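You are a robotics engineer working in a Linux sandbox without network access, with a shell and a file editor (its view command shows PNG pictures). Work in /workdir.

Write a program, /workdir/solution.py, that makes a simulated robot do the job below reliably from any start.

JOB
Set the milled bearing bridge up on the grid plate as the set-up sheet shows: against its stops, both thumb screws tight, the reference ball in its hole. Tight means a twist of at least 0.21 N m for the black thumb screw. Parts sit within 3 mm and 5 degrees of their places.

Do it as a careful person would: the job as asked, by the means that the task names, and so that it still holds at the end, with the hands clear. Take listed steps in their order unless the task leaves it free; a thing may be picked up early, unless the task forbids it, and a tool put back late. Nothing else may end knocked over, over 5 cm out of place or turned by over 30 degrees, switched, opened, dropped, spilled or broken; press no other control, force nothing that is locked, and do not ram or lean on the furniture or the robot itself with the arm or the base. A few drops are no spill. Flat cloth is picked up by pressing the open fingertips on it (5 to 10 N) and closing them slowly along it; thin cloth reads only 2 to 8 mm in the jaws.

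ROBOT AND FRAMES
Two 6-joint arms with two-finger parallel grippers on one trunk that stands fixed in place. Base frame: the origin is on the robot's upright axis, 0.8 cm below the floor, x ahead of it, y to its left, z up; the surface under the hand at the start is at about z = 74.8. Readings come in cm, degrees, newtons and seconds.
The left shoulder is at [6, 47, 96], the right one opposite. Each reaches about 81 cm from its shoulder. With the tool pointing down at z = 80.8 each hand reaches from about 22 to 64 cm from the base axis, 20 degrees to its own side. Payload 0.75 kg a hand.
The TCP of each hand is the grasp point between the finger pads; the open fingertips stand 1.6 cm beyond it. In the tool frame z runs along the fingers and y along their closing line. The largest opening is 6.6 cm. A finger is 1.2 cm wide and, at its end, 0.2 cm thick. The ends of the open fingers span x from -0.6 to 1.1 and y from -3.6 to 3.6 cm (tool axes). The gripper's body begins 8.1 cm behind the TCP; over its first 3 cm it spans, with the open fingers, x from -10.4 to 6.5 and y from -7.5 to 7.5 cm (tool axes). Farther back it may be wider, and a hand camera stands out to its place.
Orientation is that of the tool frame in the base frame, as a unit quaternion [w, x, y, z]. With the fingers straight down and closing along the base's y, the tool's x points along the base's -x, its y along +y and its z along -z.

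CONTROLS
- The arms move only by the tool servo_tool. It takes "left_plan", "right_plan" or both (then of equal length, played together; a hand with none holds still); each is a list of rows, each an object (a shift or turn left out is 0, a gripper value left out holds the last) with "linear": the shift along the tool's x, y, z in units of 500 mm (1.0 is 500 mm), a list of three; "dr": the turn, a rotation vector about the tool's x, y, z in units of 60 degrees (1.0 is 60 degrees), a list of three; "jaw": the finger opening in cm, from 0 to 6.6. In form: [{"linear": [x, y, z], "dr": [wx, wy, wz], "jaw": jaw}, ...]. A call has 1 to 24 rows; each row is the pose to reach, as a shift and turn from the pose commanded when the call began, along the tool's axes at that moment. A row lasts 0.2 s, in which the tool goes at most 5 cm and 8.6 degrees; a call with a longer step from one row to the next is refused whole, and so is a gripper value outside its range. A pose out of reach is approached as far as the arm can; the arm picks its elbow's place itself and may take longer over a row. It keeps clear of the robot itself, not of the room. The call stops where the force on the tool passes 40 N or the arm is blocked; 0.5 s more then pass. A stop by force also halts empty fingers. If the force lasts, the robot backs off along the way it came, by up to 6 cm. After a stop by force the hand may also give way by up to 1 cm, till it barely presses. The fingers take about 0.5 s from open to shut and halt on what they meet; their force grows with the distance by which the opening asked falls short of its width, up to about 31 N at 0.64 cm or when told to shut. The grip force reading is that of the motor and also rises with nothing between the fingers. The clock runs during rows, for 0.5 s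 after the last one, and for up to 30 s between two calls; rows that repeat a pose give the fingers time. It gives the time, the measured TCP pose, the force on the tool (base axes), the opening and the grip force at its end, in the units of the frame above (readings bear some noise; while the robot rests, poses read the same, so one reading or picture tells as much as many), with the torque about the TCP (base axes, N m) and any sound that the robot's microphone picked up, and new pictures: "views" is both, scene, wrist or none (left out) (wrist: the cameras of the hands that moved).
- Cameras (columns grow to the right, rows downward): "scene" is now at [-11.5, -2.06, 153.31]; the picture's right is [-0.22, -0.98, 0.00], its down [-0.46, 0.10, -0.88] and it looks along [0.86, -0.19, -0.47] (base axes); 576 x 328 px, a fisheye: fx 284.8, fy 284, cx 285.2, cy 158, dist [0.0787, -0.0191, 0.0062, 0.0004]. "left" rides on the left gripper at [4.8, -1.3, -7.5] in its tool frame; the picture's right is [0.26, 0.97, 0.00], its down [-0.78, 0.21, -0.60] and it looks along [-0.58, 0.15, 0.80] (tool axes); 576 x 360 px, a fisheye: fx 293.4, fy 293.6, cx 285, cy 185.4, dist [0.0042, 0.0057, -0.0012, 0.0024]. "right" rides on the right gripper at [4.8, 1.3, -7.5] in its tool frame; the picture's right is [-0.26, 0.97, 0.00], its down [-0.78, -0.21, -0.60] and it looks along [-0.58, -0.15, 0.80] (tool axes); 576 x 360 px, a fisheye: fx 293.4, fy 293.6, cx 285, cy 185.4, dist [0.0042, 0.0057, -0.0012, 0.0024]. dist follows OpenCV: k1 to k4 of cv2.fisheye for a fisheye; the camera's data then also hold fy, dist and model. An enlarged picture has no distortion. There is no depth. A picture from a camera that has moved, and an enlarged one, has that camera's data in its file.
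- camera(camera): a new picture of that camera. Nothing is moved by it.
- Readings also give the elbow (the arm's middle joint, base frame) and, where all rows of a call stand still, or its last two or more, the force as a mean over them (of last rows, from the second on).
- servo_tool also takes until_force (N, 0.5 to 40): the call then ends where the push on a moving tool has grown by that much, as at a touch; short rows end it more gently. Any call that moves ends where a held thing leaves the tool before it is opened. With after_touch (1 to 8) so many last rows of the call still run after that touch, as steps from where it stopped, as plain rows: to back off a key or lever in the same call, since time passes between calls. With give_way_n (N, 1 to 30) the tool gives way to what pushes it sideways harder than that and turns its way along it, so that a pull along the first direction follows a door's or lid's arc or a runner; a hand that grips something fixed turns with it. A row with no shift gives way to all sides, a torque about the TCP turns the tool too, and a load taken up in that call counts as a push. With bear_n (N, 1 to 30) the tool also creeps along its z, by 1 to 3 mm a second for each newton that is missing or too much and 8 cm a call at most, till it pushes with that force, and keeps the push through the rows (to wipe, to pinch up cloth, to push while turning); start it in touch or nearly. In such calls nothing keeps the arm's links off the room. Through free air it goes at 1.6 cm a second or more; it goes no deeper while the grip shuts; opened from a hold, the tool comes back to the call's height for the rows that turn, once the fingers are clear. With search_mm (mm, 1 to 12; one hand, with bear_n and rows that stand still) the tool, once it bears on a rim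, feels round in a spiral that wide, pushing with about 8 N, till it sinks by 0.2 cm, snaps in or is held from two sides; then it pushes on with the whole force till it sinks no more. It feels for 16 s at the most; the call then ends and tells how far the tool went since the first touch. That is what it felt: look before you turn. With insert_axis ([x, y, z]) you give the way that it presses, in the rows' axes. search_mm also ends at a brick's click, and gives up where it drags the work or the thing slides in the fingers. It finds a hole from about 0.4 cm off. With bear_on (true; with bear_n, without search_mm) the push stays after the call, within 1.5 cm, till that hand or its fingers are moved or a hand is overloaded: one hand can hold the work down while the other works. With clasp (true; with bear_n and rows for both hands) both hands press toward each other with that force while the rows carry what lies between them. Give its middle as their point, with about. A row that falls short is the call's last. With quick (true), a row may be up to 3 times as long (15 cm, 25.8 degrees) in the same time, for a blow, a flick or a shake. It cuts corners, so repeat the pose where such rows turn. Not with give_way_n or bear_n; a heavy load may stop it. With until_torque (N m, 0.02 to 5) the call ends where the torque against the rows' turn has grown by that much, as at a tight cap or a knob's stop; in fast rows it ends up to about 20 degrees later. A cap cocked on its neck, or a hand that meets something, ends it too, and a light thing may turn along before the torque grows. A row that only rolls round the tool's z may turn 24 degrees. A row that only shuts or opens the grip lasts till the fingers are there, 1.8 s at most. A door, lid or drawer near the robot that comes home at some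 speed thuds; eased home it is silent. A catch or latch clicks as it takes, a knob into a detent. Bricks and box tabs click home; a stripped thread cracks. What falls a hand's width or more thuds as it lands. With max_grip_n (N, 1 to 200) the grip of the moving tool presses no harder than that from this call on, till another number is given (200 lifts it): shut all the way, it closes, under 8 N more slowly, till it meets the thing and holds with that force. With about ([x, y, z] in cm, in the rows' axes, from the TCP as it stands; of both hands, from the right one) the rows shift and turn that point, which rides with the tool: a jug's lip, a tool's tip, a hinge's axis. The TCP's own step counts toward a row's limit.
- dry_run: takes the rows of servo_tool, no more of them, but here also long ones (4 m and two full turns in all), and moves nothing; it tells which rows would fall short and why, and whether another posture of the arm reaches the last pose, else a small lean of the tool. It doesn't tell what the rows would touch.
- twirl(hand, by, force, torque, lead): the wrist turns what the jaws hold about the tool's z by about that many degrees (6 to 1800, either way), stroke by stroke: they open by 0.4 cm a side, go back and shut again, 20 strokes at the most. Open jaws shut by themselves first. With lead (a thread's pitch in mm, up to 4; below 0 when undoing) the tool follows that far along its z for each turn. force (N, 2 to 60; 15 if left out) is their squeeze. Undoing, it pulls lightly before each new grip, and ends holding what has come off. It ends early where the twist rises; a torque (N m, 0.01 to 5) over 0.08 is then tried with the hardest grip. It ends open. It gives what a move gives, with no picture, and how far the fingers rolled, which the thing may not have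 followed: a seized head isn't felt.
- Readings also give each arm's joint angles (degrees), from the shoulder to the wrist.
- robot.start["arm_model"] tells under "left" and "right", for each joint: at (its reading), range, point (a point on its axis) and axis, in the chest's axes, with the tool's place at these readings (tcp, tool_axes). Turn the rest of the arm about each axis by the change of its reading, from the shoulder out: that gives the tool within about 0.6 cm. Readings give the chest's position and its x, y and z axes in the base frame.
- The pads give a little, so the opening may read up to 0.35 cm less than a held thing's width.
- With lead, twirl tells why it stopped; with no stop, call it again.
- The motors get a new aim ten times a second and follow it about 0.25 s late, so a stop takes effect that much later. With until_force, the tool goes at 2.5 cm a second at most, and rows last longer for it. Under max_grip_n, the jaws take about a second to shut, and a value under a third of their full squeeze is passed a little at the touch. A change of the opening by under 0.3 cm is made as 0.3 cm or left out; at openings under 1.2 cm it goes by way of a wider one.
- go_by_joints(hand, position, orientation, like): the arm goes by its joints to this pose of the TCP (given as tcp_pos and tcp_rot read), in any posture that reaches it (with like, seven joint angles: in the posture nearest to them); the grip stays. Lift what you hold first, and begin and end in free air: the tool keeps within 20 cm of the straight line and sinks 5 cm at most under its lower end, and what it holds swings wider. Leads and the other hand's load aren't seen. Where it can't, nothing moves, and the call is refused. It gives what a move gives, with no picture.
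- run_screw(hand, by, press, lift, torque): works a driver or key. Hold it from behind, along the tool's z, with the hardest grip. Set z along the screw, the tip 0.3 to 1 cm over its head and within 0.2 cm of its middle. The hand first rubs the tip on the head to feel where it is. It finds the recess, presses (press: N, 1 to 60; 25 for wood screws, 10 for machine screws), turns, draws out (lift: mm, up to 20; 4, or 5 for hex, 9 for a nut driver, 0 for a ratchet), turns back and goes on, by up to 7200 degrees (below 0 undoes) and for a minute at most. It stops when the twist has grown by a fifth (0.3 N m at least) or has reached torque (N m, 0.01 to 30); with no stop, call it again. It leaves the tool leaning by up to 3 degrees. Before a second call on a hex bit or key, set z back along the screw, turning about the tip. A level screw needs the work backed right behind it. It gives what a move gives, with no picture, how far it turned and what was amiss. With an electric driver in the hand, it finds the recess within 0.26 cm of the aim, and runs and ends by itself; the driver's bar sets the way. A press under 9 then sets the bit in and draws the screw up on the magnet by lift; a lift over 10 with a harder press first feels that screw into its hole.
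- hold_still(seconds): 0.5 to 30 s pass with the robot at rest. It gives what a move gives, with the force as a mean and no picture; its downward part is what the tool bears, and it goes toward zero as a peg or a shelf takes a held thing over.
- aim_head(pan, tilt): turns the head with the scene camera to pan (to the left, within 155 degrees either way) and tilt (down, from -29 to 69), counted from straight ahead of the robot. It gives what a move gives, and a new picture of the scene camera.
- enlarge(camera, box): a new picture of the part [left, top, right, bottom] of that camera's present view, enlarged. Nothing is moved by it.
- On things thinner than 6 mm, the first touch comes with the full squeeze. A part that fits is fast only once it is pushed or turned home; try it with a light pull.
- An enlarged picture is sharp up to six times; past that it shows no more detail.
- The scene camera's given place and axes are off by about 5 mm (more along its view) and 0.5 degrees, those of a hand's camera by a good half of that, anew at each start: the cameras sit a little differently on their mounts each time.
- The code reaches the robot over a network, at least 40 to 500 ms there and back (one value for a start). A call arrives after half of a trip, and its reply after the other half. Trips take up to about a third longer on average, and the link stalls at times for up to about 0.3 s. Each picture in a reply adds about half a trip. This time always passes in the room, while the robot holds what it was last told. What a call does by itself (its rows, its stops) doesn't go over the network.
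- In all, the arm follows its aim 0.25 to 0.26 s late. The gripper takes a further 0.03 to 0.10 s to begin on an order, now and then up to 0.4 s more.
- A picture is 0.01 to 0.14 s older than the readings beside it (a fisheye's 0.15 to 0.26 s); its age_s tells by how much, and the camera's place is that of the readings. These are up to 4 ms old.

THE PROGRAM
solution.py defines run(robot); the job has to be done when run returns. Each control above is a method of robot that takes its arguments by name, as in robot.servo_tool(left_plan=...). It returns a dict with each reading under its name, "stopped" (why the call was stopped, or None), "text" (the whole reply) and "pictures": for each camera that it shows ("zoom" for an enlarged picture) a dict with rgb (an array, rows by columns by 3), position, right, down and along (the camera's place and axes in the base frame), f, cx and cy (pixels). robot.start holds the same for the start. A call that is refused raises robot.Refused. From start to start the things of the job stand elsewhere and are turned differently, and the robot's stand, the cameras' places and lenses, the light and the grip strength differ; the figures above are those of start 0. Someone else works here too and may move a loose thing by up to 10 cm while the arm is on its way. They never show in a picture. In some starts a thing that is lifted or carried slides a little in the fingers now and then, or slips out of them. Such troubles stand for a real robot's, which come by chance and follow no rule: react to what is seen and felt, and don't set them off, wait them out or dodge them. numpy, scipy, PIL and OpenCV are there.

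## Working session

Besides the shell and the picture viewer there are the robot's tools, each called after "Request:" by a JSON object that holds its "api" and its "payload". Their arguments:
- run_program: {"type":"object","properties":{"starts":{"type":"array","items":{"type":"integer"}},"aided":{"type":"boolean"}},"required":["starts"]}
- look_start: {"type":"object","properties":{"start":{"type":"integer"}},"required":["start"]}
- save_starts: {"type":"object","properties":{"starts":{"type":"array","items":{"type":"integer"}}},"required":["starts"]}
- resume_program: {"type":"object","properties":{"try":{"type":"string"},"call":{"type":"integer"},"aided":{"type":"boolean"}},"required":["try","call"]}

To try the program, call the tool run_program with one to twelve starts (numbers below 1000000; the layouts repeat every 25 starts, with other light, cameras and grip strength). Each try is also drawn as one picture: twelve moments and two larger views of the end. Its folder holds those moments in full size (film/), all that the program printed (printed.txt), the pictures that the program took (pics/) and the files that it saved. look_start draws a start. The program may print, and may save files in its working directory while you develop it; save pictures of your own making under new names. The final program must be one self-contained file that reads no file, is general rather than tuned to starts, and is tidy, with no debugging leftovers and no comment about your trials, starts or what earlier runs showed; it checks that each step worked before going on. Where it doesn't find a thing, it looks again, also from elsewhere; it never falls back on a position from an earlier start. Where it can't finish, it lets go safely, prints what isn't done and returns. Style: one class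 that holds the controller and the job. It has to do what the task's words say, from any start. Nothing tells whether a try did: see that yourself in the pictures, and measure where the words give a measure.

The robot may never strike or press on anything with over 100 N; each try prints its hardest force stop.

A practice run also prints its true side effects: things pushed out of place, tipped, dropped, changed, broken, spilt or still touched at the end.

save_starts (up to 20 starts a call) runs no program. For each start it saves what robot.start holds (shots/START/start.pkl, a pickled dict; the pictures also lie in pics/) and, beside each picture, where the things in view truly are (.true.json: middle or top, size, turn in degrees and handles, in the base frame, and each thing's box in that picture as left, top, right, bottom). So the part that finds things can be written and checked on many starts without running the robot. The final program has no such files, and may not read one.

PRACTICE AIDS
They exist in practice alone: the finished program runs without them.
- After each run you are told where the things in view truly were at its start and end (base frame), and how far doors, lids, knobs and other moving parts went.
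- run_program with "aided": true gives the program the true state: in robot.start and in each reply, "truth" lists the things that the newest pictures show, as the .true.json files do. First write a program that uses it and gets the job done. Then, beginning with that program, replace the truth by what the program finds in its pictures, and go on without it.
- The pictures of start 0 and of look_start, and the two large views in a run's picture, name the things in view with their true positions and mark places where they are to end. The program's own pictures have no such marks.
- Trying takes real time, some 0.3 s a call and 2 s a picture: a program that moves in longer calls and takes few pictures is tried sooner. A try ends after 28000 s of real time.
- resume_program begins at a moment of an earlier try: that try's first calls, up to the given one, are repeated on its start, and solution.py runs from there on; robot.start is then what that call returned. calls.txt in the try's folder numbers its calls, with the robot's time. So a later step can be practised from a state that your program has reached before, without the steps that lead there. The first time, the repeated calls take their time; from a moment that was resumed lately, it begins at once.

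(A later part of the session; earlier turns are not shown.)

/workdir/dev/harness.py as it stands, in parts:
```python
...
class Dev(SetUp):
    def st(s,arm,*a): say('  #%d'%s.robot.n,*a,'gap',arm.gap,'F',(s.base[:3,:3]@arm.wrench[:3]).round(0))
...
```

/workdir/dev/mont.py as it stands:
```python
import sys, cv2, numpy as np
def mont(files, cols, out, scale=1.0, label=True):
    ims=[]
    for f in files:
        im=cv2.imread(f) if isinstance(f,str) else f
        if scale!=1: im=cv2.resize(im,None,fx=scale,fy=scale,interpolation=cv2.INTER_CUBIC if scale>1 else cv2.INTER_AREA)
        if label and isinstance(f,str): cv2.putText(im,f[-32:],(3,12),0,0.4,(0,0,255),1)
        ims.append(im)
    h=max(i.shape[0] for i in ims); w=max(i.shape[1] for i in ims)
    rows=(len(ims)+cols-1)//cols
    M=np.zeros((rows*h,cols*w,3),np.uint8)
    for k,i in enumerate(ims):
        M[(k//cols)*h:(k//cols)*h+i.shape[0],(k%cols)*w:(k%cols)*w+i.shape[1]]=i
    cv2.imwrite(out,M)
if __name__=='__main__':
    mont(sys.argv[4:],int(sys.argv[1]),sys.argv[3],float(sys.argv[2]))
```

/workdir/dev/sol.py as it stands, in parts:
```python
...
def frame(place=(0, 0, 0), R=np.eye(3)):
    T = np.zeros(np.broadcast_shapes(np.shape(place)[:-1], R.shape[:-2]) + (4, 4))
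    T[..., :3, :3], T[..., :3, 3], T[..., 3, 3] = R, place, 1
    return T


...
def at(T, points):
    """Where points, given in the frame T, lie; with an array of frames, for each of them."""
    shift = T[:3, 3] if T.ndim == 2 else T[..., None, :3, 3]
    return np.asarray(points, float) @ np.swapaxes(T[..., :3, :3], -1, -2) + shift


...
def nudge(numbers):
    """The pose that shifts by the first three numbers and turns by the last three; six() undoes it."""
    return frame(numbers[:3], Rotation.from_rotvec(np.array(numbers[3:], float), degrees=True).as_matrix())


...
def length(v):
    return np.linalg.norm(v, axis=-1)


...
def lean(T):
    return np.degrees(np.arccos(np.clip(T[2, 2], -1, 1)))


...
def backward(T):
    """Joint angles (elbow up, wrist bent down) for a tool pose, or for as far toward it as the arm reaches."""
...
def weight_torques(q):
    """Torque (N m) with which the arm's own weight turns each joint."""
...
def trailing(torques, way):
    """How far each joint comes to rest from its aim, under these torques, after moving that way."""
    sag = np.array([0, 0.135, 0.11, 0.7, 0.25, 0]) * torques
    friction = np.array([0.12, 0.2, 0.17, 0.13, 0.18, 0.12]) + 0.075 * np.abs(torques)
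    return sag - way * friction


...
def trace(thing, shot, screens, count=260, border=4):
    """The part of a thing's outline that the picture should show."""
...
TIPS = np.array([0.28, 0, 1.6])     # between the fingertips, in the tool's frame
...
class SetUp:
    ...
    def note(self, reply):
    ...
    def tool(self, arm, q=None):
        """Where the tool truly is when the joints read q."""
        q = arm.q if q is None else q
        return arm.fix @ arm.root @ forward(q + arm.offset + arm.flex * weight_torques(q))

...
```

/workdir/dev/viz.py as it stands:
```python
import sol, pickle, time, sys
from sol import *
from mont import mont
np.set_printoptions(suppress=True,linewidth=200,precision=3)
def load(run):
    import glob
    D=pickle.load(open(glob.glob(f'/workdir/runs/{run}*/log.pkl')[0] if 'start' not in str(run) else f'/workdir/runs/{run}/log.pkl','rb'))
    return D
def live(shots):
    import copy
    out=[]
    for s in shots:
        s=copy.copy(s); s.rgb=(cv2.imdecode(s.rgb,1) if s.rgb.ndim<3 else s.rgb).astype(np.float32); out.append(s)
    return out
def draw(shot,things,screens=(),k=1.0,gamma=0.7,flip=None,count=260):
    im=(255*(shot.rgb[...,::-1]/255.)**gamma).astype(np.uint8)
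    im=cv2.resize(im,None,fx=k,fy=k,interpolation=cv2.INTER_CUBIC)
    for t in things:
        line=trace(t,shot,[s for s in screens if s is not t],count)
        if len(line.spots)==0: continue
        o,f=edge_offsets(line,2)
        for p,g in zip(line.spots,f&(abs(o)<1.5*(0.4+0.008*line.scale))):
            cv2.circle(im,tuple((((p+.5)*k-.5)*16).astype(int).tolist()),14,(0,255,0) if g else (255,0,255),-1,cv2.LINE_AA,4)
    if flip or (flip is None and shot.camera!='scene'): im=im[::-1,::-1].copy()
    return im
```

```bash
cd /workdir && cat > dev/held.py <<'E'
# true place of the part nearest to the tool, plate frame, next to the believed tool
import sys; sys.path.insert(0,'dev')
from viz import *
np.set_printoptions(precision=2)
d=load(sys.argv[1]); a,b=int(sys.argv[2]),int(sys.argv[3])
job=object.__new__(SetUp); job.__dict__.update(d['state'])
arms={x.name:x for x in job.arms}; aim={}; n='left'
for x in job.arms: x.fix=np.eye(4)
for e in d['log']:
    kw,r=e['kw'],e['r']; job.note(r)
    if e['name']=='go_by_joints':
        n=kw['hand']; w,*xyz=kw['orientation']; aim[n]=frame(kw['position'],Rotation.from_quat([*xyz,w]).as_matrix()); rows=0
    elif e['name']=='servo_tool':
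        n='left' if 'left_plan' in kw else 'right'; row=kw[n+'_plan'][-1]; rows=len(kw[n+'_plan'])
        aim[n]=aim[n]@nudge(np.r_[np.array(row['linear'])*50,np.array(row['dr'])*60])
        if r['stopped']: aim[n]=arms[n].told
    else: continue
    if a<=e['n']<=b:
        A=arms[n]; T=job.tool(A); qa=backward(frame(-A.shoulder)@aim[n]); tq=weight_torques(A.q)
        t=min(r.get('truth') or [dict(centre=[0,0,0],name='-',tilt=0)],key=lambda t:length(t['centre']-A.told[:3,3]))
        print(e['n'],rows,'tips',at(T,TIPS),'tilt %.1f'%(180-lean(T)),t['name'].split()[-1],at(job.base,t['centre']),t['tilt'],'lag',(A.q-qa-trailing(tq,0)),'fr',(trailing(tq,-1)-trailing(tq,0))[[1,2,4]],'q',A.q[[1,2,4]],'F',(job.base[:3,:3]@A.wrench[:3]).round(0))
E
python3 dev/held.py 024_start3 70 108
```

```text
72 7 tips [5.21 0.23 2.4 ] tilt 38.4 support [ 3.83 -0.43  1.92] 0 lag [-0.1   0.17 -0.47  0.01  0.32  0.03] fr [1.05 0.53 0.24] q [63.18 43.77 33.62] F [-10.  -7.  -1.]
73 8 tips [5.31 0.33 2.55] tilt 38.7 support [ 3.95 -0.36  2.12] 0 lag [-0.03  0.42 -1.2  -0.62  0.62  0.62] fr [1.05 0.53 0.24] q [63.34 43.27 33.78] F [ 9.  6. -1.]
74 8 tips [4.99 0.36 2.57] tilt 38.6 support [ 3.64 -0.39  2.12] 0 lag [ 0.   -0.13 -0.41 -0.17  0.42  0.13] fr [1.05 0.53 0.24] q [62.51 44.85 33.08] F [-13.  -9.   1.]
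75 14 tips [5.48 0.7  2.  ] tilt 40.3 support [4.05 0.03 1.52] 1 lag [-0.01 -0.55 -0.5  -0.03 -0.67 -0.07] fr [1.05 0.53 0.24] q [63.83 44.12 30.81] F [19. 14.  0.]
76 14 tips [ 5.53  0.73 12.44] tilt 40.4 support [ 4.14  0.01 11.92] 1 lag [-0.04  0.22 -0.11  0.16 -0.21 -0.12] fr [1.04 0.54 0.24] q [56.34 38.67 43.58] F [13.  8. -1.]
77 0 tips [ 5.53  0.72 12.44] tilt 40.3 support [ 4.14  0.01 11.92] 1 lag [-0.    0.29 -0.27 -0.06 -0.04  0.  ] fr [1.04 0.54 0.24] q [56.41 38.51 43.75] F [13.  9. -0.]
78 10 tips [5.12 0.45 3.76] tilt 38.9 support [ 3.76 -0.31  3.22] 0 lag [ 0.13 -0.34  0.2  -0.35 -0.32  0.62] fr [1.05 0.53 0.24] q [61.63 44.44 34.01] F [-14. -10.   0.]
81 8 tips [5.18 0.37 2.5 ] tilt 39.2 support [ 3.76 -0.31  2.02] 0 lag [ 0.1   0.18 -0.5  -0.5   0.29  0.57] fr [1.05 0.53 0.24] q [62.64 45.04 32.11] F [10.  7. -4.]
82 13 tips [5.64 0.69 2.01] tilt 40.7 support [ 4.24 -0.02  1.52] 0 lag [-0.04 -0.46 -0.64  0.15 -0.43 -0.17] fr [1.05 0.53 0.24] q [63.91 44.14 30.22] F [11.  8.  2.]
83 14 tips [ 5.52  0.87 12.1 ] tilt 40.4 support [ 4.17  0.1  11.62] 0 lag [ 0.1   0.63 -0.29  0.3  -0.02 -0.27] fr [1.04 0.54 0.24] q [56.7  38.62 43.22] F [20. 15. -1.]
84 0 tips [ 5.53  0.83 12.06] tilt 40.4 support [ 4.17  0.1  11.62] 0 lag [ 0.06  0.61 -0.17  0.33 -0.12 -0.31] fr [1.04 0.54 0.24] q [56.68 38.74 43.12] F [17. 12. -3.]
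85 9 tips [5.28 0.56 4.44] tilt 39.8 support [ 3.9  -0.14  3.92] 1 lag [ 0.12 -0.44 -0.77 -0.09  0.6   0.21] fr [1.04 0.53 0.24] q [60.98 44.78 33.44] F [-14.  -9.   3.]
88 9 tips [5.14 0.43 2.61] tilt 41.0 support [ 3.76 -0.31  2.12] 0 lag [ 0.1  -0.34  0.38 -0.18 -0.51  0.27] fr [1.04 0.52 0.24] q [61.38 48.2  28.46] F [14.  9. -3.]
89 7 tips [5.11 0.52 2.76] tilt 40.9 support [ 3.68 -0.19  2.32] 0 lag [ 0.13 -0.45 -0.05  0.49 -0.02 -0.37] fr [1.04 0.52 0.24] q [61.27 48.11 28.61] F [-3. -2. -0.]
90 7 tips [5.21 0.1  1.98] tilt 40.6 support [ 3.79 -0.63  1.52] 0 lag [-0.02  0.12 -0.31 -0.03  0.08 -0.1 ] fr [1.04 0.52 0.24] q [61.9  48.25 28.25] F [13. 10. -3.]
91 8 tips [5.13 0.33 2.63] tilt 40.6 support [ 3.73 -0.41  2.12] 0 lag [-0.   -0.26 -0.41  0.52  0.5  -0.5 ] fr [1.04 0.52 0.24] q [61.37 48.02 28.96] F [-14. -10.   1.]
92 14 tips [5.6  0.64 1.99] tilt 42.1 support [ 4.22 -0.11  1.52] 1 lag [ 0.03 -0.51 -0.69 -0.3  -0.25  0.36] fr [1.04 0.52 0.24] q [62.85 47.01 27.06] F [15. 12.  2.]
93 14 tips [ 5.63  0.65 12.88] tilt 42.2 support [ 4.24 -0.02 12.42] 1 lag [ 0.02 -0.07 -0.22 -0.19  0.13  0.4 ] fr [1.03 0.54 0.24] q [54.42 42.43 39.85] F [-11.  -8.  -4.]
94 0 tips [ 5.64  0.65 12.89] tilt 42.2 support [ 4.24 -0.02 12.42] 1 lag [ 0.01 -0.05 -0.27 -0.18  0.16  0.39] fr [1.03 0.54 0.24] q [54.44 42.37 39.89] F [ 4.  3. -0.]
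95 10 tips [5.12 0.22 3.46] tilt 40.6 support [ 3.71 -0.51  3.02] 0 lag [ 0.03 -0.32  0.59 -0.57 -0.37  0.63] fr [1.04 0.53 0.24] q [60.32 48.46 29.61] F [-10.  -8.  -0.]
98 7 tips [5.16 0.47 2.53] tilt 41.2 support [ 3.78 -0.21  2.02] 0 lag [ 0.1   0.01 -0.37 -0.26  0.19  0.14] fr [1.04 0.52 0.24] q [61.43 48.37 28.01] F [12.  8. -3.]
99 7 tips [5.1  0.24 2.01] tilt 41.1 support [ 3.71 -0.51  1.52] 0 lag [-0.06  0.15  0.09  0.12 -0.37 -0.29] fr [1.04 0.52 0.24] q [61.49 49.25 27.1 ] F [16. 10. -4.]
100 12 tips [5.43 0.41 1.76] tilt 42.3 support [ 3.85 -0.33  1.32] 6 lag [-0.   -0.73  0.06 -0.36 -0.56  0.26] fr [1.04 0.52 0.24] q [62.15 49.05 25.44] F [3. 2. 0.]
101 14 tips [ 5.36  0.48 12.37] tilt 42.3 support [ 3.88 -0.24 11.92] 6 lag [ 0.06  0.08  0.24  0.01 -0.31  0.05] fr [1.03 0.54 0.24] q [53.45 45.33 37.8 ] F [ 9.  5. -1.]
102 0 tips [ 5.37  0.46 12.37] tilt 42.2 support [ 3.85 -0.33 11.92] 6 lag [ 0.07  0.17  0.01 -0.09 -0.05  0.22] fr [1.03 0.54 0.24] q [53.54 45.1  38.06] F [ 6.  2. -2.]
103 10 tips [5.29 0.33 3.71] tilt 41.2 support [ 3.73 -0.41  3.22] 7 lag [-0.02 -0.03 -0.54 -0.44  0.36  0.39] fr [1.04 0.53 0.24] q [60.31 48.27 29.2 ] F [-12.  -9.   2.]
106 10 tips [5.4  0.38 2.82] tilt 49.3 support [ 3.95 -0.36  2.32] 1 lag [-0.03 -0.19 -0.07 -0.67 -0.42  0.66] fr [1.02 0.51 0.24] q [58.24 58.75 12.96] F [ 4.  2. -2.]
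107 7 tips [5.06 0.29 2.05] tilt 48.6 support [ 3.61 -0.48  1.52] 0 lag [-0.04  0.13  0.02  0.47 -0.26 -0.5 ] fr [1.02 0.51 0.24] q [58.53 59.41 12.59] F [ 7.  5. -4.]
108 12 tips [5.34 0.41 1.14] tilt 49.3 support [ 3.73 -0.41  0.62] 5 lag [-0.05  0.16 -0.56 -0.26 -0.27  0.38] fr [1.02 0.51 0.24] q [60.13 58.44 11.33] F [10.  8. -6.]
```

```bash
cd /workdir && python3 dev/held.py 024_start2 531 560 | cut -c1-190; python3 dev/held.py 024_start2 170 187 | cut -c1-190
```

```text
532 8 tips [ 6.76  0.09 12.49] tilt 39.1 screw [7.1  0.37 3.34] 0 lag [-0.02 -0.23  0.74  0.58 -0.37 -0.63] fr [0.97 0.51 0.2 ] q [47.16 54.9  59.91] F [-2.  6. -2.]
533 0 tips [ 56.15 -49.35  27.77] tilt 4.7 screw [7.1  0.37 3.34] 0 lag [ 0.22  0.45 -0.45  0.23 -0.13 -0.03] fr [0.36 0.5  0.19] q [-29.27 118.03  89.91] F [8. 3. 4.]
534 24 tips [-57.65   1.9   19.37] tilt 19.9 calculator [-58.69  27.8   -0.66] 0 lag [ 0.31 -0.51  0.08 -0.15  0.12  0.31] fr [0.71 0.5  0.21] q [10.29 95.52 57.91] F [ -0. -11.  -2.]
535 18 tips [-21.36   2.55   7.62] tilt 29.9 ball [-21.69   1.47   2.64] 0 lag [ 0.54 -0.03 -0.47 -0.4   0.49  0.65] fr [0.89 0.49 0.22] q [36.36 80.75 37.2 ] F [-1. -1. -3.]
537 8 tips [-21.32   2.38   6.38] tilt 30.5 ball [-21.69   1.47   2.64] 0 lag [ 0.47 -0.05 -0.25 -0.25  0.21  0.51] fr [0.89 0.49 0.22] q [37.22 82.05 34.97] F [ 4.  5. -0.]
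538 8 tips [-21.24   2.18   6.26] tilt 30.6 ball [-21.69   1.47   2.64] 0 lag [ 0.55 -0.19  0.1  -0.08 -0.09  0.4 ] fr [0.89 0.49 0.22] q [37.13 82.52 34.61] F [-3. -4. -2.]
539 12 tips [-21.47   2.45   3.17] tilt 30.6 ball [-21.69   1.47   2.64] 0 lag [ 0.28  0.13 -0.26  0.28  0.19  0.09] fr [0.9  0.48 0.22] q [40.48 83.05 31.09] F [ 0. -0. -4.]
540 2 tips [-21.46   2.45   3.16] tilt 30.6 ball [-22.07   1.62   2.64] 6 lag [ 0.31  0.13 -0.22  0.13  0.07  0.22] fr [0.9  0.48 0.22] q [40.47 83.09 30.97] F [ 1. -1. -0.]
541 10 tips [-21.7    2.9    5.83] tilt 30.9 ball [-22.22   2.04   5.34] 6 lag [ 0.45  0.2  -0.41  0.09 -0.06  0.31] fr [0.9  0.49 0.22] q [37.95 82.06 34.  ] F [ 3.  3. -3.]
542 24 tips [-4.39 -4.68  7.46] tilt 30.0 ball [-5.41 -5.32  6.94] 6 lag [ 0.35 -0.89 -0.83 -0.26  0.66  0.55] fr [0.99 0.52 0.23] q [49.82 55.72 45.71] F [3. 2. 4.]
543 3 tips [-4.33 -4.64  6.24] tilt 30.2 ball [-5.39 -5.22  5.74] 6 lag [ 0.31 -0.04 -0.44  0.    0.51  0.3 ] fr [0.99 0.52 0.23] q [50.78 56.35 43.92] F [ 9.  6. -0.]
546 10 tips [-4.09 -4.94  4.74] tilt 29.7 ball [-5.22 -5.44  4.24] 1 lag [ 0.39 -0.13  0.44  0.03 -0.43  0.17] fr [1.   0.51 0.22] q [53.77 53.34 46.76] F [ 7.  4. -2.]
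547 9 tips [-4.12 -5.21  4.61] tilt 29.2 ball [-5.26 -5.74  4.04] 1 lag [ 0.37 -0.06  0.47  0.2   0.13  0.08] fr [1.   0.51 0.22] q [53.9  53.16 47.53] F [-0. -0. -4.]
548 9 tips [-3.63 -5.19  5.04] tilt 29.7 ball [-4.75 -5.7   4.44] 1 lag [ 0.35 -0.17  0.28 -0.09 -0.26  0.5 ] fr [1.01 0.52 0.22] q [54.16 51.99 47.76] F [-7. -6. -2.]
549 8 tips [-3.85 -5.25  4.85] tilt 29.4 ball [-4.96 -5.78  4.34] 1 lag [ 0.36 -0.13  0.23  0.01  0.1   0.35] fr [1.   0.51 0.22] q [54.   52.58 47.68] F [-11.  -7.  -2.]
550 13 tips [-3.73 -4.77  4.49] tilt 30.6 ball [-4.9  -5.28  3.94] 0 lag [ 0.26 -0.92 -0.17  0.2  -0.13  0.47] fr [1.01 0.51 0.22] q [54.42 52.93 45.75] F [5. 3. 5.]
551 11 tips [-3.88 -4.54 12.49] tilt 30.8 ball [-4.97 -5.07 11.94] 1 lag [ 0.23 -0.13  0.17  0.03 -0.18  0.43] fr [1.   0.53 0.22] q [49.4  47.03 56.22] F [ 9.  6. -1.]
552 0 tips [-3.81 -4.63 12.5 ] tilt 30.9 ball [-4.89 -5.18 11.94] 0 lag [ 0.08 -0.19  0.31  0.27 -0.31 -0.05] fr [1.   0.53 0.22] q [49.34 47.16 56.09] F [7. 6. 0.]
553 9 tips [-3.55 -5.43  5.93] tilt 29.7 ball [-4.87 -5.89  5.34] 1 lag [-0.14  0.14 -0.34  0.24  0.16 -0.27] fr [1.   0.52 0.22] q [52.01 54.42 45.5 ] F [-5. -5. -2.]
556 7 tips [-3.7  -5.55  4.56] tilt 30.0 ball [-4.99 -5.97  4.04] 1 lag [-0.1   0.05  0.33  0.04 -0.07 -0.13] fr [1.   0.51 0.23] q [52.37 56.56 42.66] F [ 3.  2. -2.]
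557 9 tips [-3.62 -5.33  5.08] tilt 30.4 ball [-4.86 -5.79  4.54] 1 lag [ 0.03 -0.35  0.54 -0.23 -0.34  0.36] fr [1.   0.51 0.23] q [52.11 56.19 42.82] F [12.  9. -2.]
558 14 tips [-3.6  -5.34  3.38] tilt 30.5 ball [-4.86 -5.79  2.84] 1 lag [ 0.03 -0.17  0.17 -0.19 -0.17  0.38] fr [1.   0.51 0.23] q [53.51 56.9  40.56] F [-11.  -9.  -1.]
559 2 tips [-3.64 -5.34  3.36] tilt 30.4 ball [-4.86 -5.79  2.84] 0 lag [ 0.07 -0.16  0.17 -0.29 -0.07  0.48] fr [1.   0.51 0.23] q [53.52 56.89 40.65] F [-4. -3. -1.]
560 9 tips [-3.51 -5.32  6.36] tilt 30.6 ball [-4.86 -5.79  2.84] 0 lag [ 0.    0.17 -0.27 -0.22 -0.1   0.04] fr [1.   0.52 0.23] q [51.16 55.54 44.14] F [15. 10. -1.]
171 11 tips [ 4.11  3.64 12.58] tilt 35.6 pin [4.04 3.27 1.84] 0 lag [ 0.   -0.21  0.38  0.08 -0.32 -0.17] fr [1.01 0.53 0.23] q [50.57 46.75 50.5 ] F [-4.  7. -1.]
172 0 tips [ 56.14 -49.44  27.81] tilt 4.3 bridge [ 27.71 -15.23   0.04] 0 lag [ 0.08  0.63 -0.65  0.16  0.25  0.09] fr [0.36 0.5  0.19] q [-29.09 117.83  90.29] F [7. 4. 5.]
173 24 tips [-47.13   1.4   12.65] tilt 26.7 pin [-34.29   1.45   1.64] 2 lag [ 0.25 -0.91  0.55 -0.07  0.57  0.23] fr [0.73 0.47 0.2 ] q [ 16.26 102.77  47.3 ] F [ -0. -11.   1.]
174 11 tips [-33.25   1.77   5.53] tilt 30.0 pin [-34.29   1.45   1.64] 2 lag [ 0.01 -0.06 -0.14  0.09  0.36 -0.01] fr [0.81 0.45 0.2 ] q [29.44 98.18 34.99] F [-0. -4.  0.]
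176 8 tips [-33.38   1.45   4.15] tilt 28.4 pin [-34.29   1.45   1.64] 2 lag [ 0.07 -0.18  0.4  -0.36  0.16  0.32] fr [0.81 0.45 0.2 ] q [31.35 97.28 36.22] F [-3. -8.  0.]
177 12 tips [-33.39   1.41   1.34] tilt 28.2 pin [-34.29   1.45   1.64] 2 lag [-0.03  0.   -0.04  0.25  0.11 -0.45] fr [0.82 0.43 0.19] q [34.78 97.65 33.25] F [-3. -6. -0.]
178 2 tips [-33.44   1.5    1.38] tilt 28.3 pin [-34.19   1.43   1.64] 2 lag [ 0.08  0.01 -0.12  0.16  0.14 -0.29] fr [0.82 0.43 0.19] q [34.79 97.56 33.28] F [-2. -4. -0.]
179 10 tips [-33.42   1.51   3.94] tilt 28.3 pin [-34.19   1.43   4.24] 2 lag [ 0.01  0.11 -0.12 -0.03  0.12  0.03] fr [0.82 0.45 0.19] q [31.72 97.07 36.25] F [ 1.  4. -2.]
180 24 tips [-7.03 -2.79  9.8 ] tilt 29.8 pin [-7.81 -2.8   9.94] 1 lag [ 0.04 -0.74  0.34  0.04 -0.09  0.01] fr [0.97 0.52 0.23] q [46.02 58.26 47.  ] F [-15. -11.   1.]
181 7 tips [-6.97 -2.73  4.46] tilt 30.0 pin [-7.7  -2.71  4.64] 1 lag [-0.05  0.08 -0.48  0.1   0.36  0.04] fr [0.98 0.51 0.23] q [50.2  60.99 39.92] F [-2. -2. -1.]
184 8 tips [-7.09 -2.89  3.13] tilt 28.9 pin [-7.82 -2.9   3.34] 0 lag [-0.07 -0.03  0.05 -0.11  0.01 -0.01] fr [0.99 0.51 0.22] q [51.61 60.58 40.01] F [ 8.  7. -2.]
185 8 tips [-7.19 -2.67  3.19] tilt 28.9 pin [-8.   -2.67  3.34] 0 lag [ 0.06  0.01 -0.13 -0.06  0.11  0.3 ] fr [0.99 0.51 0.23] q [51.67 60.33 40.14] F [ 1. -0. -2.]
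186 8 tips [-7.16 -2.77  3.13] tilt 29.2 pin [-7.91 -2.78  3.34] 0 lag [ 0.04 -0.15  0.32 -0.05 -0.45  0.17] fr [0.99 0.51 0.23] q [51.48 60.92 39.48] F [10.  8. -2.]
187 13 tips [-7.14 -2.76  1.66] tilt 29.3 pin [-7.91 -2.78  1.84] 0 lag [-0.01 -0.09  0.06  0.03 -0.09  0.11] fr [0.99 0.5  0.23] q [52.89 61.22 37.66] F [ 7.  4. -1.]
```

```bash
cd /workdir && cut -c1-200 runs/024_start6/trace.txt | tail -42; cat runs/024_start6/printed.txt | tail -5
```

```text
   fit[8] spot support pose [-10.48  -5.96   0.01] d [0.02 0.04 0.01] [ 0.1 -0.1  0.4] merit 0.97
#100 TAKE support right tilt 38 width 1.6 cost 0.4 [-10.5  -6.    0.    0.1  -0.1   0.4]
   fit[9] spot support pose [-10.49  -6.02  -0.07] d [-0.01 -0.06 -0.08] [0.2 0.4 0.7] merit 0.97
  #107 settle [-0.19 -0.   -0.1 ] turn [ 0.2 -0.1 -0. ] q [ 38.  53.  64.  20.  27. -31.] gap 3.04 F [ 3. -9. -1.]
  #108 sink [0.03 0.13 0.24] gap 3.04 F [-2.  3. -2.]
  #109 jaws 0 [0.01 0.05 0.03] gap 1.46 F [-6. 10. -1.]
#110 PUT support [4.5 0.  0.  0.  0.  0. ]
   grid (25, 0.24) shift [0.02 0.04 0.1 ]
   fit[10] hand support pose [4.33 0.22 3.37] d [-0.06 -0.01  0.06] [ 0.6 -0.5  0.1] merit 0.94
  #116 settle [-0.17 -0.17 -0.15] [-0.03  0.25  0.22] [ 0.14 -0.03 -0.21] turn [-0.1  0.2 -0.1] q [ 23.  54.  62.  23.  30. -37.] gap 1.44 F [ 1. -9.  0.]
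  #117 sink [-0.26  0.29  0.56] gap 1.44 F [-1.  0. -0.]
  #118 jaws 2.7 [ 0.06 -0.24 -0.35] gap 2.76 F [-4. 12. -3.]
   fit[11] spot support pose [4.47 0.05 0.1 ] d [-0.03  0.05  0.1 ] [ 0.3  0.2 -0.9] merit 0.97
CHECKPOINT 1 call 120 t 314.0
#120 TAKE support left tilt 45 width 1.6 cost 0.8 [-29.6   1.5  -0.3   0.    0.   -1.2]
   fit[12] spot support pose [-29.75   1.31  -0.26] d [-0.17 -0.17  0.05] [ 0.1  0.2 -0.2] merit 0.96
  #127 settle [ 0.05 -0.12 -0.16] turn [-0.3  0.2  0. ] q [-39.  50.  74.  58.  38. -90.] gap 3.04 F [ 4.  3. -2.]
  #128 sink [-0.02 -0.    0.08] gap 3.04 F [-2. -2. -2.]
  #129 jaws 0 [-0.   -0.   -0.01] gap 1.44 F [-2. -1.  0.]
#130 PUT support [-10.5  -6.    0.    0.    0.    0. ]
   grid (13, 0.1) shift [-0.02  0.   -0.05]
   fit[13] hand support pose [-10.48  -5.99   2.83] d [-0.03 -0.02 -0.01] [ 0.   0.  -0.2] merit 0.93
  #136 settle [-0.1  -0.03  0.08] [-0.04 -0.1  -0.33] turn [-0.2  0.3 -0.3] q [-44.  62.  49.  -8.  22.  11.] gap 1.44 F [4. 3. 0.]
  #137 sink [0.47 0.28 1.23] gap 1.44 F [18. 12.  1.]
#137 TROUBLE RuntimeError: the support did not go down into its place
#139 PUT support [-10.5  -6.    0.    0.    0.    0. ]
   grid (12, 0.11) shift [0.01 0.02 0.01]
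   fit[14] hand support pose [-10.46  -6.08   2.67] d [ 0. -0. -0.] [-0.6  1.3 -0.2] merit 0.93
  #143 settle [-0.03 -0.11 -0.32] turn [-0.2  0.2 -0.1] q [-44.  61.  51.  -9.  19.  12.] gap 1.44 F [-5. -4. -0.]
  #144 sink [0.33 0.13 0.61] gap 1.44 F [17. 12. -3.]
  #145 jaws 2.7 [-0.26 -0.13 -0.43] gap 2.76 F [11.  8. -3.]
   fit[15] spot support pose [-10.34  -5.9    0.06] d [0.17 0.1  0.06] [0.7 1.2 0.7] merit 0.44
   fit[16] spot support pose [-10.26  -5.85   0.4 ] d [0.25 0.15 0.4 ] [ 0.7  2.  -1.1] merit 0.84
#147 TAKE support right tilt 30 width 1.6 cost 0.1 [-10.3  -5.8   0.4   0.7   2.   -1.1]
   fit[17] spot support pose [-10.42  -5.95   0.38] d [-0.11 -0.07 -0.03] [-3.6  5.9  1.3] merit 0.96
  #154 settle [-0.07  0.12  0.05] turn [ 0.2 -0.   0.1] q [ 38.  55.  55.  14.  39. -12.] gap 3.04 F [ 1. -3. -1.]
  #155 sink [-0.04 -0.02  0.11] gap 3.04 F [  5. -11.  -0.]
  #156 jaws 0 [0.12 0.07 0.02] gap 1.46 F [-2.  4.  1.]
   !!#157 servo_tool stopped in row 10 (right hand): the force on the tool passed its limit at 40 N (the readings are from after the stop); the commanded pose is now the measured one ['stops so far: 1
#157 TROUBLE RuntimeError: the right arm was stopped: stopped in row 10 (right hand): the force on the tool passed its limit at 40 N (the readings are from after the stop); the commanded pose is now t
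   !!#158 servo_tool stopped in row 7 (right hand): the force on the tool passed its limit at 40 N (the readings are from after the stop); the commanded pose is now the measured one ['stops so far: 2,
{'go_by_joints': [10, 15.0], 'aim_head': [1, 1.5], 'enlarge': [21, 22.8], 'servo_tool': [106, 220.5], 'camera': [20, 22.1]} cpu 29
                     ~~~~~~~~~~~~^^^^^^^^^^^^^^
  File "solution.py", line 780, in play
    raise RuntimeError(f"the {arm.name} arm was stopped: {reply['stopped']}")
RuntimeError: the right arm was stopped: stopped in row 7 (right hand): the force on the tool passed its limit at 40 N (the readings are from after the stop); the commanded pose is now the measured one
```

```bash
cd /workdir && cut -c1-200 runs/024_start15/trace.txt | head -70
```

```text
  #44 found scene bridge [ 15.02 -18.02  -2.06   0.     0.   -25.67]
  #45 found scene support [-29.6    1.46  -0.3    0.     0.     0.1 ] [-25.4   -3.35  -0.31   0.     0.    -1.71] [-33.81  -3.34  -0.31   0.     0.     2.16]
  #45 found scene pin [-25.39   1.44  -0.3    0.     0.    -3.93] [-33.8    1.43  -0.3    0.     0.     3.68] [-29.59  -3.37  -0.3    0.     0.     0.4 ]
  #45 found scene ball [-21.2    1.49  -0.3    0.     0.     0.04]
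  #46 found scene clamp [21.41  0.34 -0.29  0.    0.   -0.02] [21.42  5.74 -0.3   0.    0.   -0.2 ]
  #46 found scene screw [35.    5.7   3.39  0.    0.   -0.08] [34.99  0.29  3.39  0.    0.   -0.2 ]
plate [  55.3   -22.89   75.5    -0.     -0.   -102.85] [5, 7]
CHECKPOINT p call 46 t 100.2
#46 TAKE support right tilt 45 width 1.6 cost 0.8 [-25.4  -3.3  -0.3   0.    0.   -1.7]
   fit[0] spot support pose [-25.44  -3.48  -0.29] d [-0.04 -0.13  0.02] [ 0.2  0.4 -0. ] merit 0.96
  #51 settle [ 0.21 -0.07 -0.09] turn [-0.2 -0.   0.1] q [44. 61. 53.  1. 20. -5.] gap 3.01 F [-11.   8.  -3.]
  #52 sink [-0.01 -0.02  0.17] gap 3.01 F [ 9. -6. -1.]
  #53 jaws 0 [-0.11 -0.21  0.01] gap 1.44 F [ 1. -1.  1.]
#54 PUT support [-4.5  0.   0.   0.   0.   0. ]
   grid (15, 0.19) shift [-0.02 -0.    0.04]
   fit[1] hand support pose [-4.65 -0.01  3.08] d [ 0.09 -0.07  0.14] [-0.1  0.6  0.1] merit 0.91
  #60 settle [ 0.17  0.02 -0.24] [ 0.07 -0.02 -0.02] turn [-0.2 -0.3  0. ] q [  17.   50.   77.   55.   52. -109.] gap 1.44 F [-1.  4. -1.]
  #61 sink [-0.49 -0.12  0.52] gap 1.47 F [ 0. -1.  2.]
  #62 jaws 2.8 [ 0.31  0.28 -0.  ] gap 2.75 F [ 0. -2.  1.]
   fit[2] spot support pose [-4.68 -0.05  0.08] d [-0.18 -0.04  0.08] [-0.2 -0.   0.1] merit 0.39
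   fit[3] spot support pose [-4.87 -0.04  0.62] d [-0.42 -0.06  0.62] [ 1.8 -6.6  1.6] merit 0.79
#64 TAKE support right tilt 18 width 1.6 cost 0.0 [-4.9 -0.   0.6  1.8 -6.6  1.6]
   fit[4] spot support pose [-4.89  0.01  0.61] d [-0.03  0.02 -0.02] [ 3.9 -1.8  0.9] merit 0.69
  #68 settle [-0.03  0.07 -0.09] turn [-0.1 -0.  -0.3] q [ 34.  44.  74. -13.  46.  -3.] gap 3.07 F [ 5. -5. -1.]
  #69 sink [0.07 0.01 0.01] gap 3.07 F [ 6. -5. -2.]
  #70 jaws 0 [0. 0. 0.] gap 1.47 F [-1.  1.  0.]
#71 PUT support [-4.5  0.   0.   0.   0.   0. ]
   grid (19, 0.18) shift [-0.01  0.03  0.02]
   fit[5] hand support pose [-4.37 -0.2   2.43] d [ 0.07 -0.07 -0.05] [-5.7 -5.9 -0. ] merit 0.96
  #78 settle [-0.17  0.12 -0.03] [0.11 0.1  0.05] [ 0.23 -0.17 -0.13] [0.03 0.04 0.09] turn [-0.1  0.  -0.2] q [30. 41. 87. -3. 26.  1.] gap 1.47 F [ 5. -5. -1.]
  #79 sink [-0.06  0.05  0.09] gap 1.47 F [-6.  6.  1.]
  #80 jaws 2.8 [-0.01 -0.01 -0.02] gap 2.75 F [-6.  7. -2.]
   fit[6] spot support pose [-4.52  0.03 -0.01] d [-0.02  0.03 -0.01] [0.3 0.  0.3] merit 0.99
CHECKPOINT 0 call 82 t 188.3
#82 TAKE support left tilt 38 width 1.6 cost 0.4 [-33.8  -3.3  -0.3   0.    0.    2.2]
   fit[7] spot support pose [-33.89  -3.23  -0.16] d [-0.08  0.11  0.15] [ 0.4 -0.1 -0.2] merit 0.96
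  #89 settle [ 0.12 -0.08 -0.22] turn [-0.3 -0.1  0.1] q [-41.  52.  68.  39.  31. -58.] gap 3.01 F [ 4.  8. -4.]
  #90 sink [-0.03  0.02  0.09] gap 3.01 F [2. 2. 0.]
  #91 jaws 0 [-0.  0.  0.] gap 1.47 F [ 0. -1.  0.]
#92 PUT support [-25.4  -3.3  -0.3   0.    0.   -1.7]
   grid (6, 0.07) shift [ 0.04 -0.16 -0.09]
   fit[8] hand support pose [-25.46  -3.58   2.18] d [ 0.05 -0.07  0.08] [-0.1 -0.2 -0.1] merit 0.93
  #97 settle [-0.02 -0.15 -0.19] [-0.02 -0.07  0.03] turn [-0.1  0.  -0.2] q [-46.  60.  54.  27.  32. -39.] gap 1.47 F [ 8. 14. -3.]
  #98 sink [0.12 0.24 0.34] gap 1.47 F [13. 19. -3.]
  #99 jaws 2.8 [-0.06 -0.07 -0.06] gap 2.75 F [ -7. -11.   1.]
   fit[9] spot support pose [-25.4   -3.39  -0.24] d [-0.01 -0.04  0.07] [ 0.1 -0.1  0.1] merit 0.96
#101 TAKE support right tilt 45 width 1.6 cost 0.8 [-25.4  -3.4  -0.2   0.1  -0.1  -1.7]
   fit[10] spot support pose [-25.42  -3.46  -0.25] d [-0.01 -0.07 -0.01] [0.1 0.5 0. ] merit 0.96
  #108 settle [ 0.03 -0.11 -0.3 ] turn [-0.2  0.   0.1] q [45. 61. 53.  1. 20. -5.] gap 3.07 F [-4.  2. -0.]
  #109 sink [-0.12  0.12  0.14] gap 3.07 F [ 3. -2. -1.]
  #110 jaws 0 [-0.01 -0.06 -0.07] gap 1.47 F [-12.   9.   0.]
#111 PUT support [4.5 0.  0.  0.  0.  0. ]
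   grid (18, 0.25) shift [-0.01 -0.02  0.03]
   fit[11] hand support pose [4.42 0.02 2.77] d [0.06 0.   0.03] [-0.6  1.   0.1] merit 0.93
  #117 settle [ 0.18  0.05 -0.17] [ 0.09  0.01 -0.1 ] turn [ 0.  -0.4  0.3] q [   7.   47.   81.   50.   63. -121.] gap 1.47 F [ 1. -1. -1.]
  #118 sink [-0.75 -0.37  0.3 ] gap 1.47 F [-2.  2.  3.]
  #119 jaws 2.8 [ 0.56  0.44 -0.07] gap 2.75 F [ 1. -3.  1.]
   fit[12] spot support pose [ 4.42 -0.08  0.16] d [-0.08 -0.09  0.16] [1.4 0.5 0.2] merit 0.30
   fit[13] spot support pose [ 4.08 -0.2   0.84] d [-0.46 -0.25  0.83] [ 6.9 -4.7  1.3] merit 0.62
   fit[14] spot support pose [ 4.05 -0.21  0.79] d [-0.04  0.01 -0.05] [-2.4 -1.7 -0.6] merit 0.67
#121 TAKE support right tilt 18 width 1.6 cost 0.0 [ 4.  -0.2  0.8  4.5 -6.4  0.8]
   fit[15] spot support pose [ 3.86 -0.6   0.78] d [-0.19 -0.4  -0.01] [ 0.3 -0.4 -0.2] merit 0.32
   fit[16] spot support pose [ 4.39 -0.59  0.16] d [ 0.36 -0.39 -0.64] [1.5 2.4 2. ] merit 0.23
   fit[17] spot support pose [ 3.98 -0.58  0.92] d [0.1  0.01 0.13] [ 1.6 -3.   0.2] merit 0.36
#124 TROUBLE RuntimeError: the support is not where it was expected
  #125 jaws 4.4 [0.02 0.09 0.02] gap 4.35 F [-2.  4.  0.]
   fit[18] find support pose [3.49 1.14 0.8 ] d [-0.13  0.1   0.01] [-1.2 -0.3 -0.4] merit 0.54
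   fit[19] find support pose [ 4.19 -0.56  0.67] d [-0.01 -0.13 -0.13] [-0.4 -0.1  0.5] merit 0.41
   fit[20] find support pose [ 2.47 -0.01  0.84] d [-0.04  0.09  0.04] [-0.1 -0.4 -6.1] merit 0.49
   fit[21] find support pose [ 3.56 -1.45  0.77] d [ 0.07  0.01 -0.04] [-0.7  0.3 -6.7] merit 0.43
```

```bash
cd /workdir && cat > dev/ent.py <<'E'
import sys,re,glob,numpy as np
rows=[]
for f in sorted(glob.glob('runs/%s_start*/trace.txt'%sys.argv[1])):
    kind=None; st=None
    for l in open(f):
        m=re.match(r'#(\d+) (PUT|TAKE|TURN) (\w+)',l)
        if m: kind=m[3] if m[2]=='PUT' else None; st=None
        if kind and ' settle ' in l:
            v=[np.array(x.split(),float) for x in re.findall(r'\[([^\]]*)\]',l)]; st=(v[-4],v[-2],len(v)-3)
        if kind and st and ' sink ' in l and kind!='bridge':
            v=[np.array(x.split(),float) for x in re.findall(r'\[([^\]]*)\]',l)]
            rows.append((st[0][1],st[0][0],v[0][2],np.hypot(*v[0][:2]),kind,f.split('/')[1],l.split()[0],st[1][1:5],st[2])); kind=None
rows.sort(key=lambda r:r[0])
if len(sys.argv)>2:
  for r in rows:
    if r[2]>float(sys.argv[2]): print('along %.2f across %.2f z %.2f shift %.2f'%r[:4],*r[4:])
a=np.array([r[:4] for r in rows if r[4]!='ball'])
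for lo,hi in ((-1,-.05),(-.05,0),(0,.05),(.05,.1),(.1,1)):
    s=a[(a[:,0]>=lo)&(a[:,0]<hi)]; print(lo,hi,len(s),(s[:,2]>0.28).sum())
E
python3 dev/ent.py 024 0.25; python3 dev/held.py 024_start6 143 158 | cut -c1-190
```

```text
along -0.12 across -0.05 z 0.51 shift 0.27 support 024_start9 #92 [53. 63. 25. 29.] 2
along -0.11 across -0.03 z 0.61 shift 0.35 support 024_start6 #144 [61. 51. -9. 19.] 1
along -0.10 across -0.04 z 1.23 shift 0.55 support 024_start6 #137 [62. 49. -8. 22.] 2
along -0.09 across -0.02 z 1.11 shift 0.52 support 024_start3 #82 [63. 45. -7. 32.] 1
along -0.09 across -0.03 z 1.16 shift 0.54 support 024_start4 #56 [58. 55. -4. 27.] 1
along -0.09 across -0.04 z 0.56 shift 0.38 support 024_start4 #119 [59. 54.  1. 28.] 1
along -0.09 across -0.04 z 0.59 shift 0.35 support 024_start8 #68 [56. 58.  0. 28.] 2
along -0.09 across -0.04 z 0.47 shift 0.21 support 024_start9 #119 [62. 49.  4. 22.] 3
along -0.07 across -0.02 z 0.34 shift 0.27 support 024_start15 #98 [60. 54. 27. 32.] 2
along -0.06 across 0.00 z 0.50 shift 0.30 support 024_start6 #58 [ 63.  48. -19.  23.] 2
along -0.03 across 0.01 z 0.51 shift 0.33 support 024_start4 #66 [57. 58. -6. 24.] 4
along -0.03 across 0.14 z 0.56 shift 0.39 support 024_start6 #117 [54. 62. 23. 30.] 3
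along -0.03 across -0.05 z 1.20 shift 0.45 support 024_start9 #110 [63. 47.  2. 26.] 1
along -0.02 across 0.07 z 0.52 shift 0.50 support 024_start15 #61 [50. 77. 55. 52.] 2
along -0.02 across -0.03 z 1.18 shift 0.53 support 024_start3 #92 [61. 48. -6. 29.] 4
along -0.01 across -0.05 z 0.32 shift 0.03 clamp 024_start9 #289 [61. 41. 31. 66.] 1
along 0.01 across 0.09 z 0.30 shift 0.84 support 024_start15 #118 [47. 81. 50. 63.] 2
along 0.04 across 0.04 z 1.20 shift 0.20 screw 024_start2 #421 [44. 61.  7. 49.] 3
along 0.04 across 0.06 z 1.01 shift 0.13 ball 024_start8 #537 [49. 63.  5. 40.] 2
along 0.04 across -0.06 z 1.13 shift 0.29 screw 024_start9 #308 [65. 26. -1. 47.] 3
along 0.05 across 0.05 z 0.54 shift 0.40 support 024_start2 #59 [58. 54.  2. 30.] 3
along 0.05 across -0.06 z 1.20 shift 0.47 ball 024_start2 #550 [54. 53. 15. 48.] 4
along 0.05 across 0.09 z 0.98 shift 0.34 support 024_start3 #100 [61. 49. -6. 27.] 2
along 0.06 across -0.09 z 0.52 shift 0.36 support 024_start2 #114 [59. 52.  4. 32.] 3
along 0.06 across -0.09 z 1.17 shift 0.55 support 024_start3 #75 [63. 45. -7. 33.] 3
along 0.08 across -0.11 z 1.15 shift 0.39 ball 024_start3 #554 [53. 57. 16. 42.] 4
along 0.08 across 0.10 z 0.47 shift 0.30 support 024_start6 #97 [62. 49. -9. 22.] 2
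along 0.09 across 0.08 z 1.07 shift 0.33 ball 024_start4 #549 [51. 61.  3. 38.] 3
along 0.13 across -0.05 z 0.27 shift 0.28 support 024_start3 #108 [ 59.  59. -14.  13.] 2
-1 -0.05 18 10
-0.05 0 23 6
0 0.05 20 3
0.05 0.1 23 5
0.1 1 6 0
143 8 tips [-9.73 -5.57  2.74] tilt 47.2 support [-9.18 -5.94  1.1 ] 0 lag [-0.04 -0.22 -0.08  0.52 -0.01 -0.56] fr [1.04 0.52 0.24] q [61.32 51.15 19.26] F [-5. -4. -0.]
144 14 tips [-9.38 -5.42  1.5 ] tilt 48.3 support [-8.96 -5.89 -0.1 ] 13 lag [-0.07 -0.15 -0.4  -0.12 -0.53  0.01] fr [1.04 0.52 0.24] q [63.36 50.15 17.18] F [17. 12. -3.]
145 2 tips [-9.65 -5.57  1.06] tilt 47.5 support [-9.08 -5.96 -0.2 ] 9 lag [-0.04 -0.15  0.07 -0.05 -0.18 -0.07] fr [1.04 0.52 0.24] q [63.35 50.62 17.53] F [11.  8. -3.]
146 9 tips [-9.7  -5.66  3.86] tilt 47.3 support [-9.08 -5.96 -0.3 ] 9 lag [-0.01  0.08  0.14 -0.25 -0.    0.11] fr [1.04 0.53 0.24] q [60.03 51.53 20.13] F [-4. -2. -1.]
148 12 tips [-9.69 -5.53 12.74] tilt 47.3 support [-9.08 -5.96 -0.3 ] 9 lag [ 0.01  0.27 -0.5   0.48  0.19 -0.58] fr [1.03 0.54 0.24] q [52.74 48.26 30.58] F [11. 10. -1.]
149 0 tips [-85.42 -32.13  27.75] tilt 0.6 pin [-32.42   1.53   0.1 ] 0 lag [-0.06  0.38 -0.35 -0.25 -0.41  0.19] fr [0.36 0.5  0.19] q [-29.34 118.13  89.64] F [-6.  6.  3.]
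150 24 tips [ 41.31 -24.06  23.42] tilt 14.8 screw [36.36 -0.22  1.  ] 0 lag [ 0.08 -0.94  0.77 -0.09 -0.06  0.26] fr [0.7  0.51 0.21] q [ 7.92 90.09 66.66] F [ -5. -10.  -3.]
151 24 tips [-10.35  -5.33   4.44] tilt 31.6 support [-9.08 -5.96 -0.3 ] 9 lag [-0.13 -0.93  0.06 -0.08  0.55  0.01] fr [1.01 0.52 0.23] q [53.75 55.02 39.03] F [  9. -16.   2.]
152 2 tips [-10.41  -5.3    4.35] tilt 31.9 support [-9.08 -5.96 -0.3 ] 9 lag [-0.07  0.02 -0.18 -0.12 -0.14  0.27] fr [1.01 0.52 0.23] q [53.79 55.22 38.51] F [-7. 14. -2.]
154 10 tips [-10.56  -5.66   3.  ] tilt 32.2 support [-9.08 -5.96 -0.3 ] 9 lag [ 0.06 -0.17  0.41  0.03 -0.11  0.15] fr [1.01 0.51 0.23] q [55.28 55.16 38.87] F [ 1. -3. -1.]
155 9 tips [-10.6   -5.69   1.17] tilt 32.2 support [-9.08 -5.96 -0.3 ] 9 lag [ 0.04 -0.07 -0.14 -0.08  0.29  0.16] fr [1.01 0.51 0.23] q [57.11 55.2  37.16] F [  5. -11.  -0.]
156 2 tips [-10.48  -5.62   1.19] tilt 32.3 support [-9.08 -5.96 -0.3 ] 7 lag [-0.2  -0.07 -0.11  0.56  0.31 -0.64] fr [1.01 0.51 0.23] q [57.1  55.22 37.17] F [-2.  4.  1.]
157 10 tips [-10.36  -5.97   1.33] tilt 30.9 support [-9.12 -6.16 -0.3 ] 8 lag [ 0.   -1.46 -0.5   0.1  -0.15  0.  ] fr [1.01 0.51 0.22] q [56.9  54.77 39.09] F [-1.  2. -0.]
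158 15 tips [-10.15  -6.23   1.68] tilt 29.2 support [-9.1  -6.06 -0.2 ] 7 lag [ 0.   -1.46 -0.5   0.1  -0.14  0.  ] fr [1.01 0.51 0.22] q [56.91 53.42 42.09] F [-3.  7.  1.]
```

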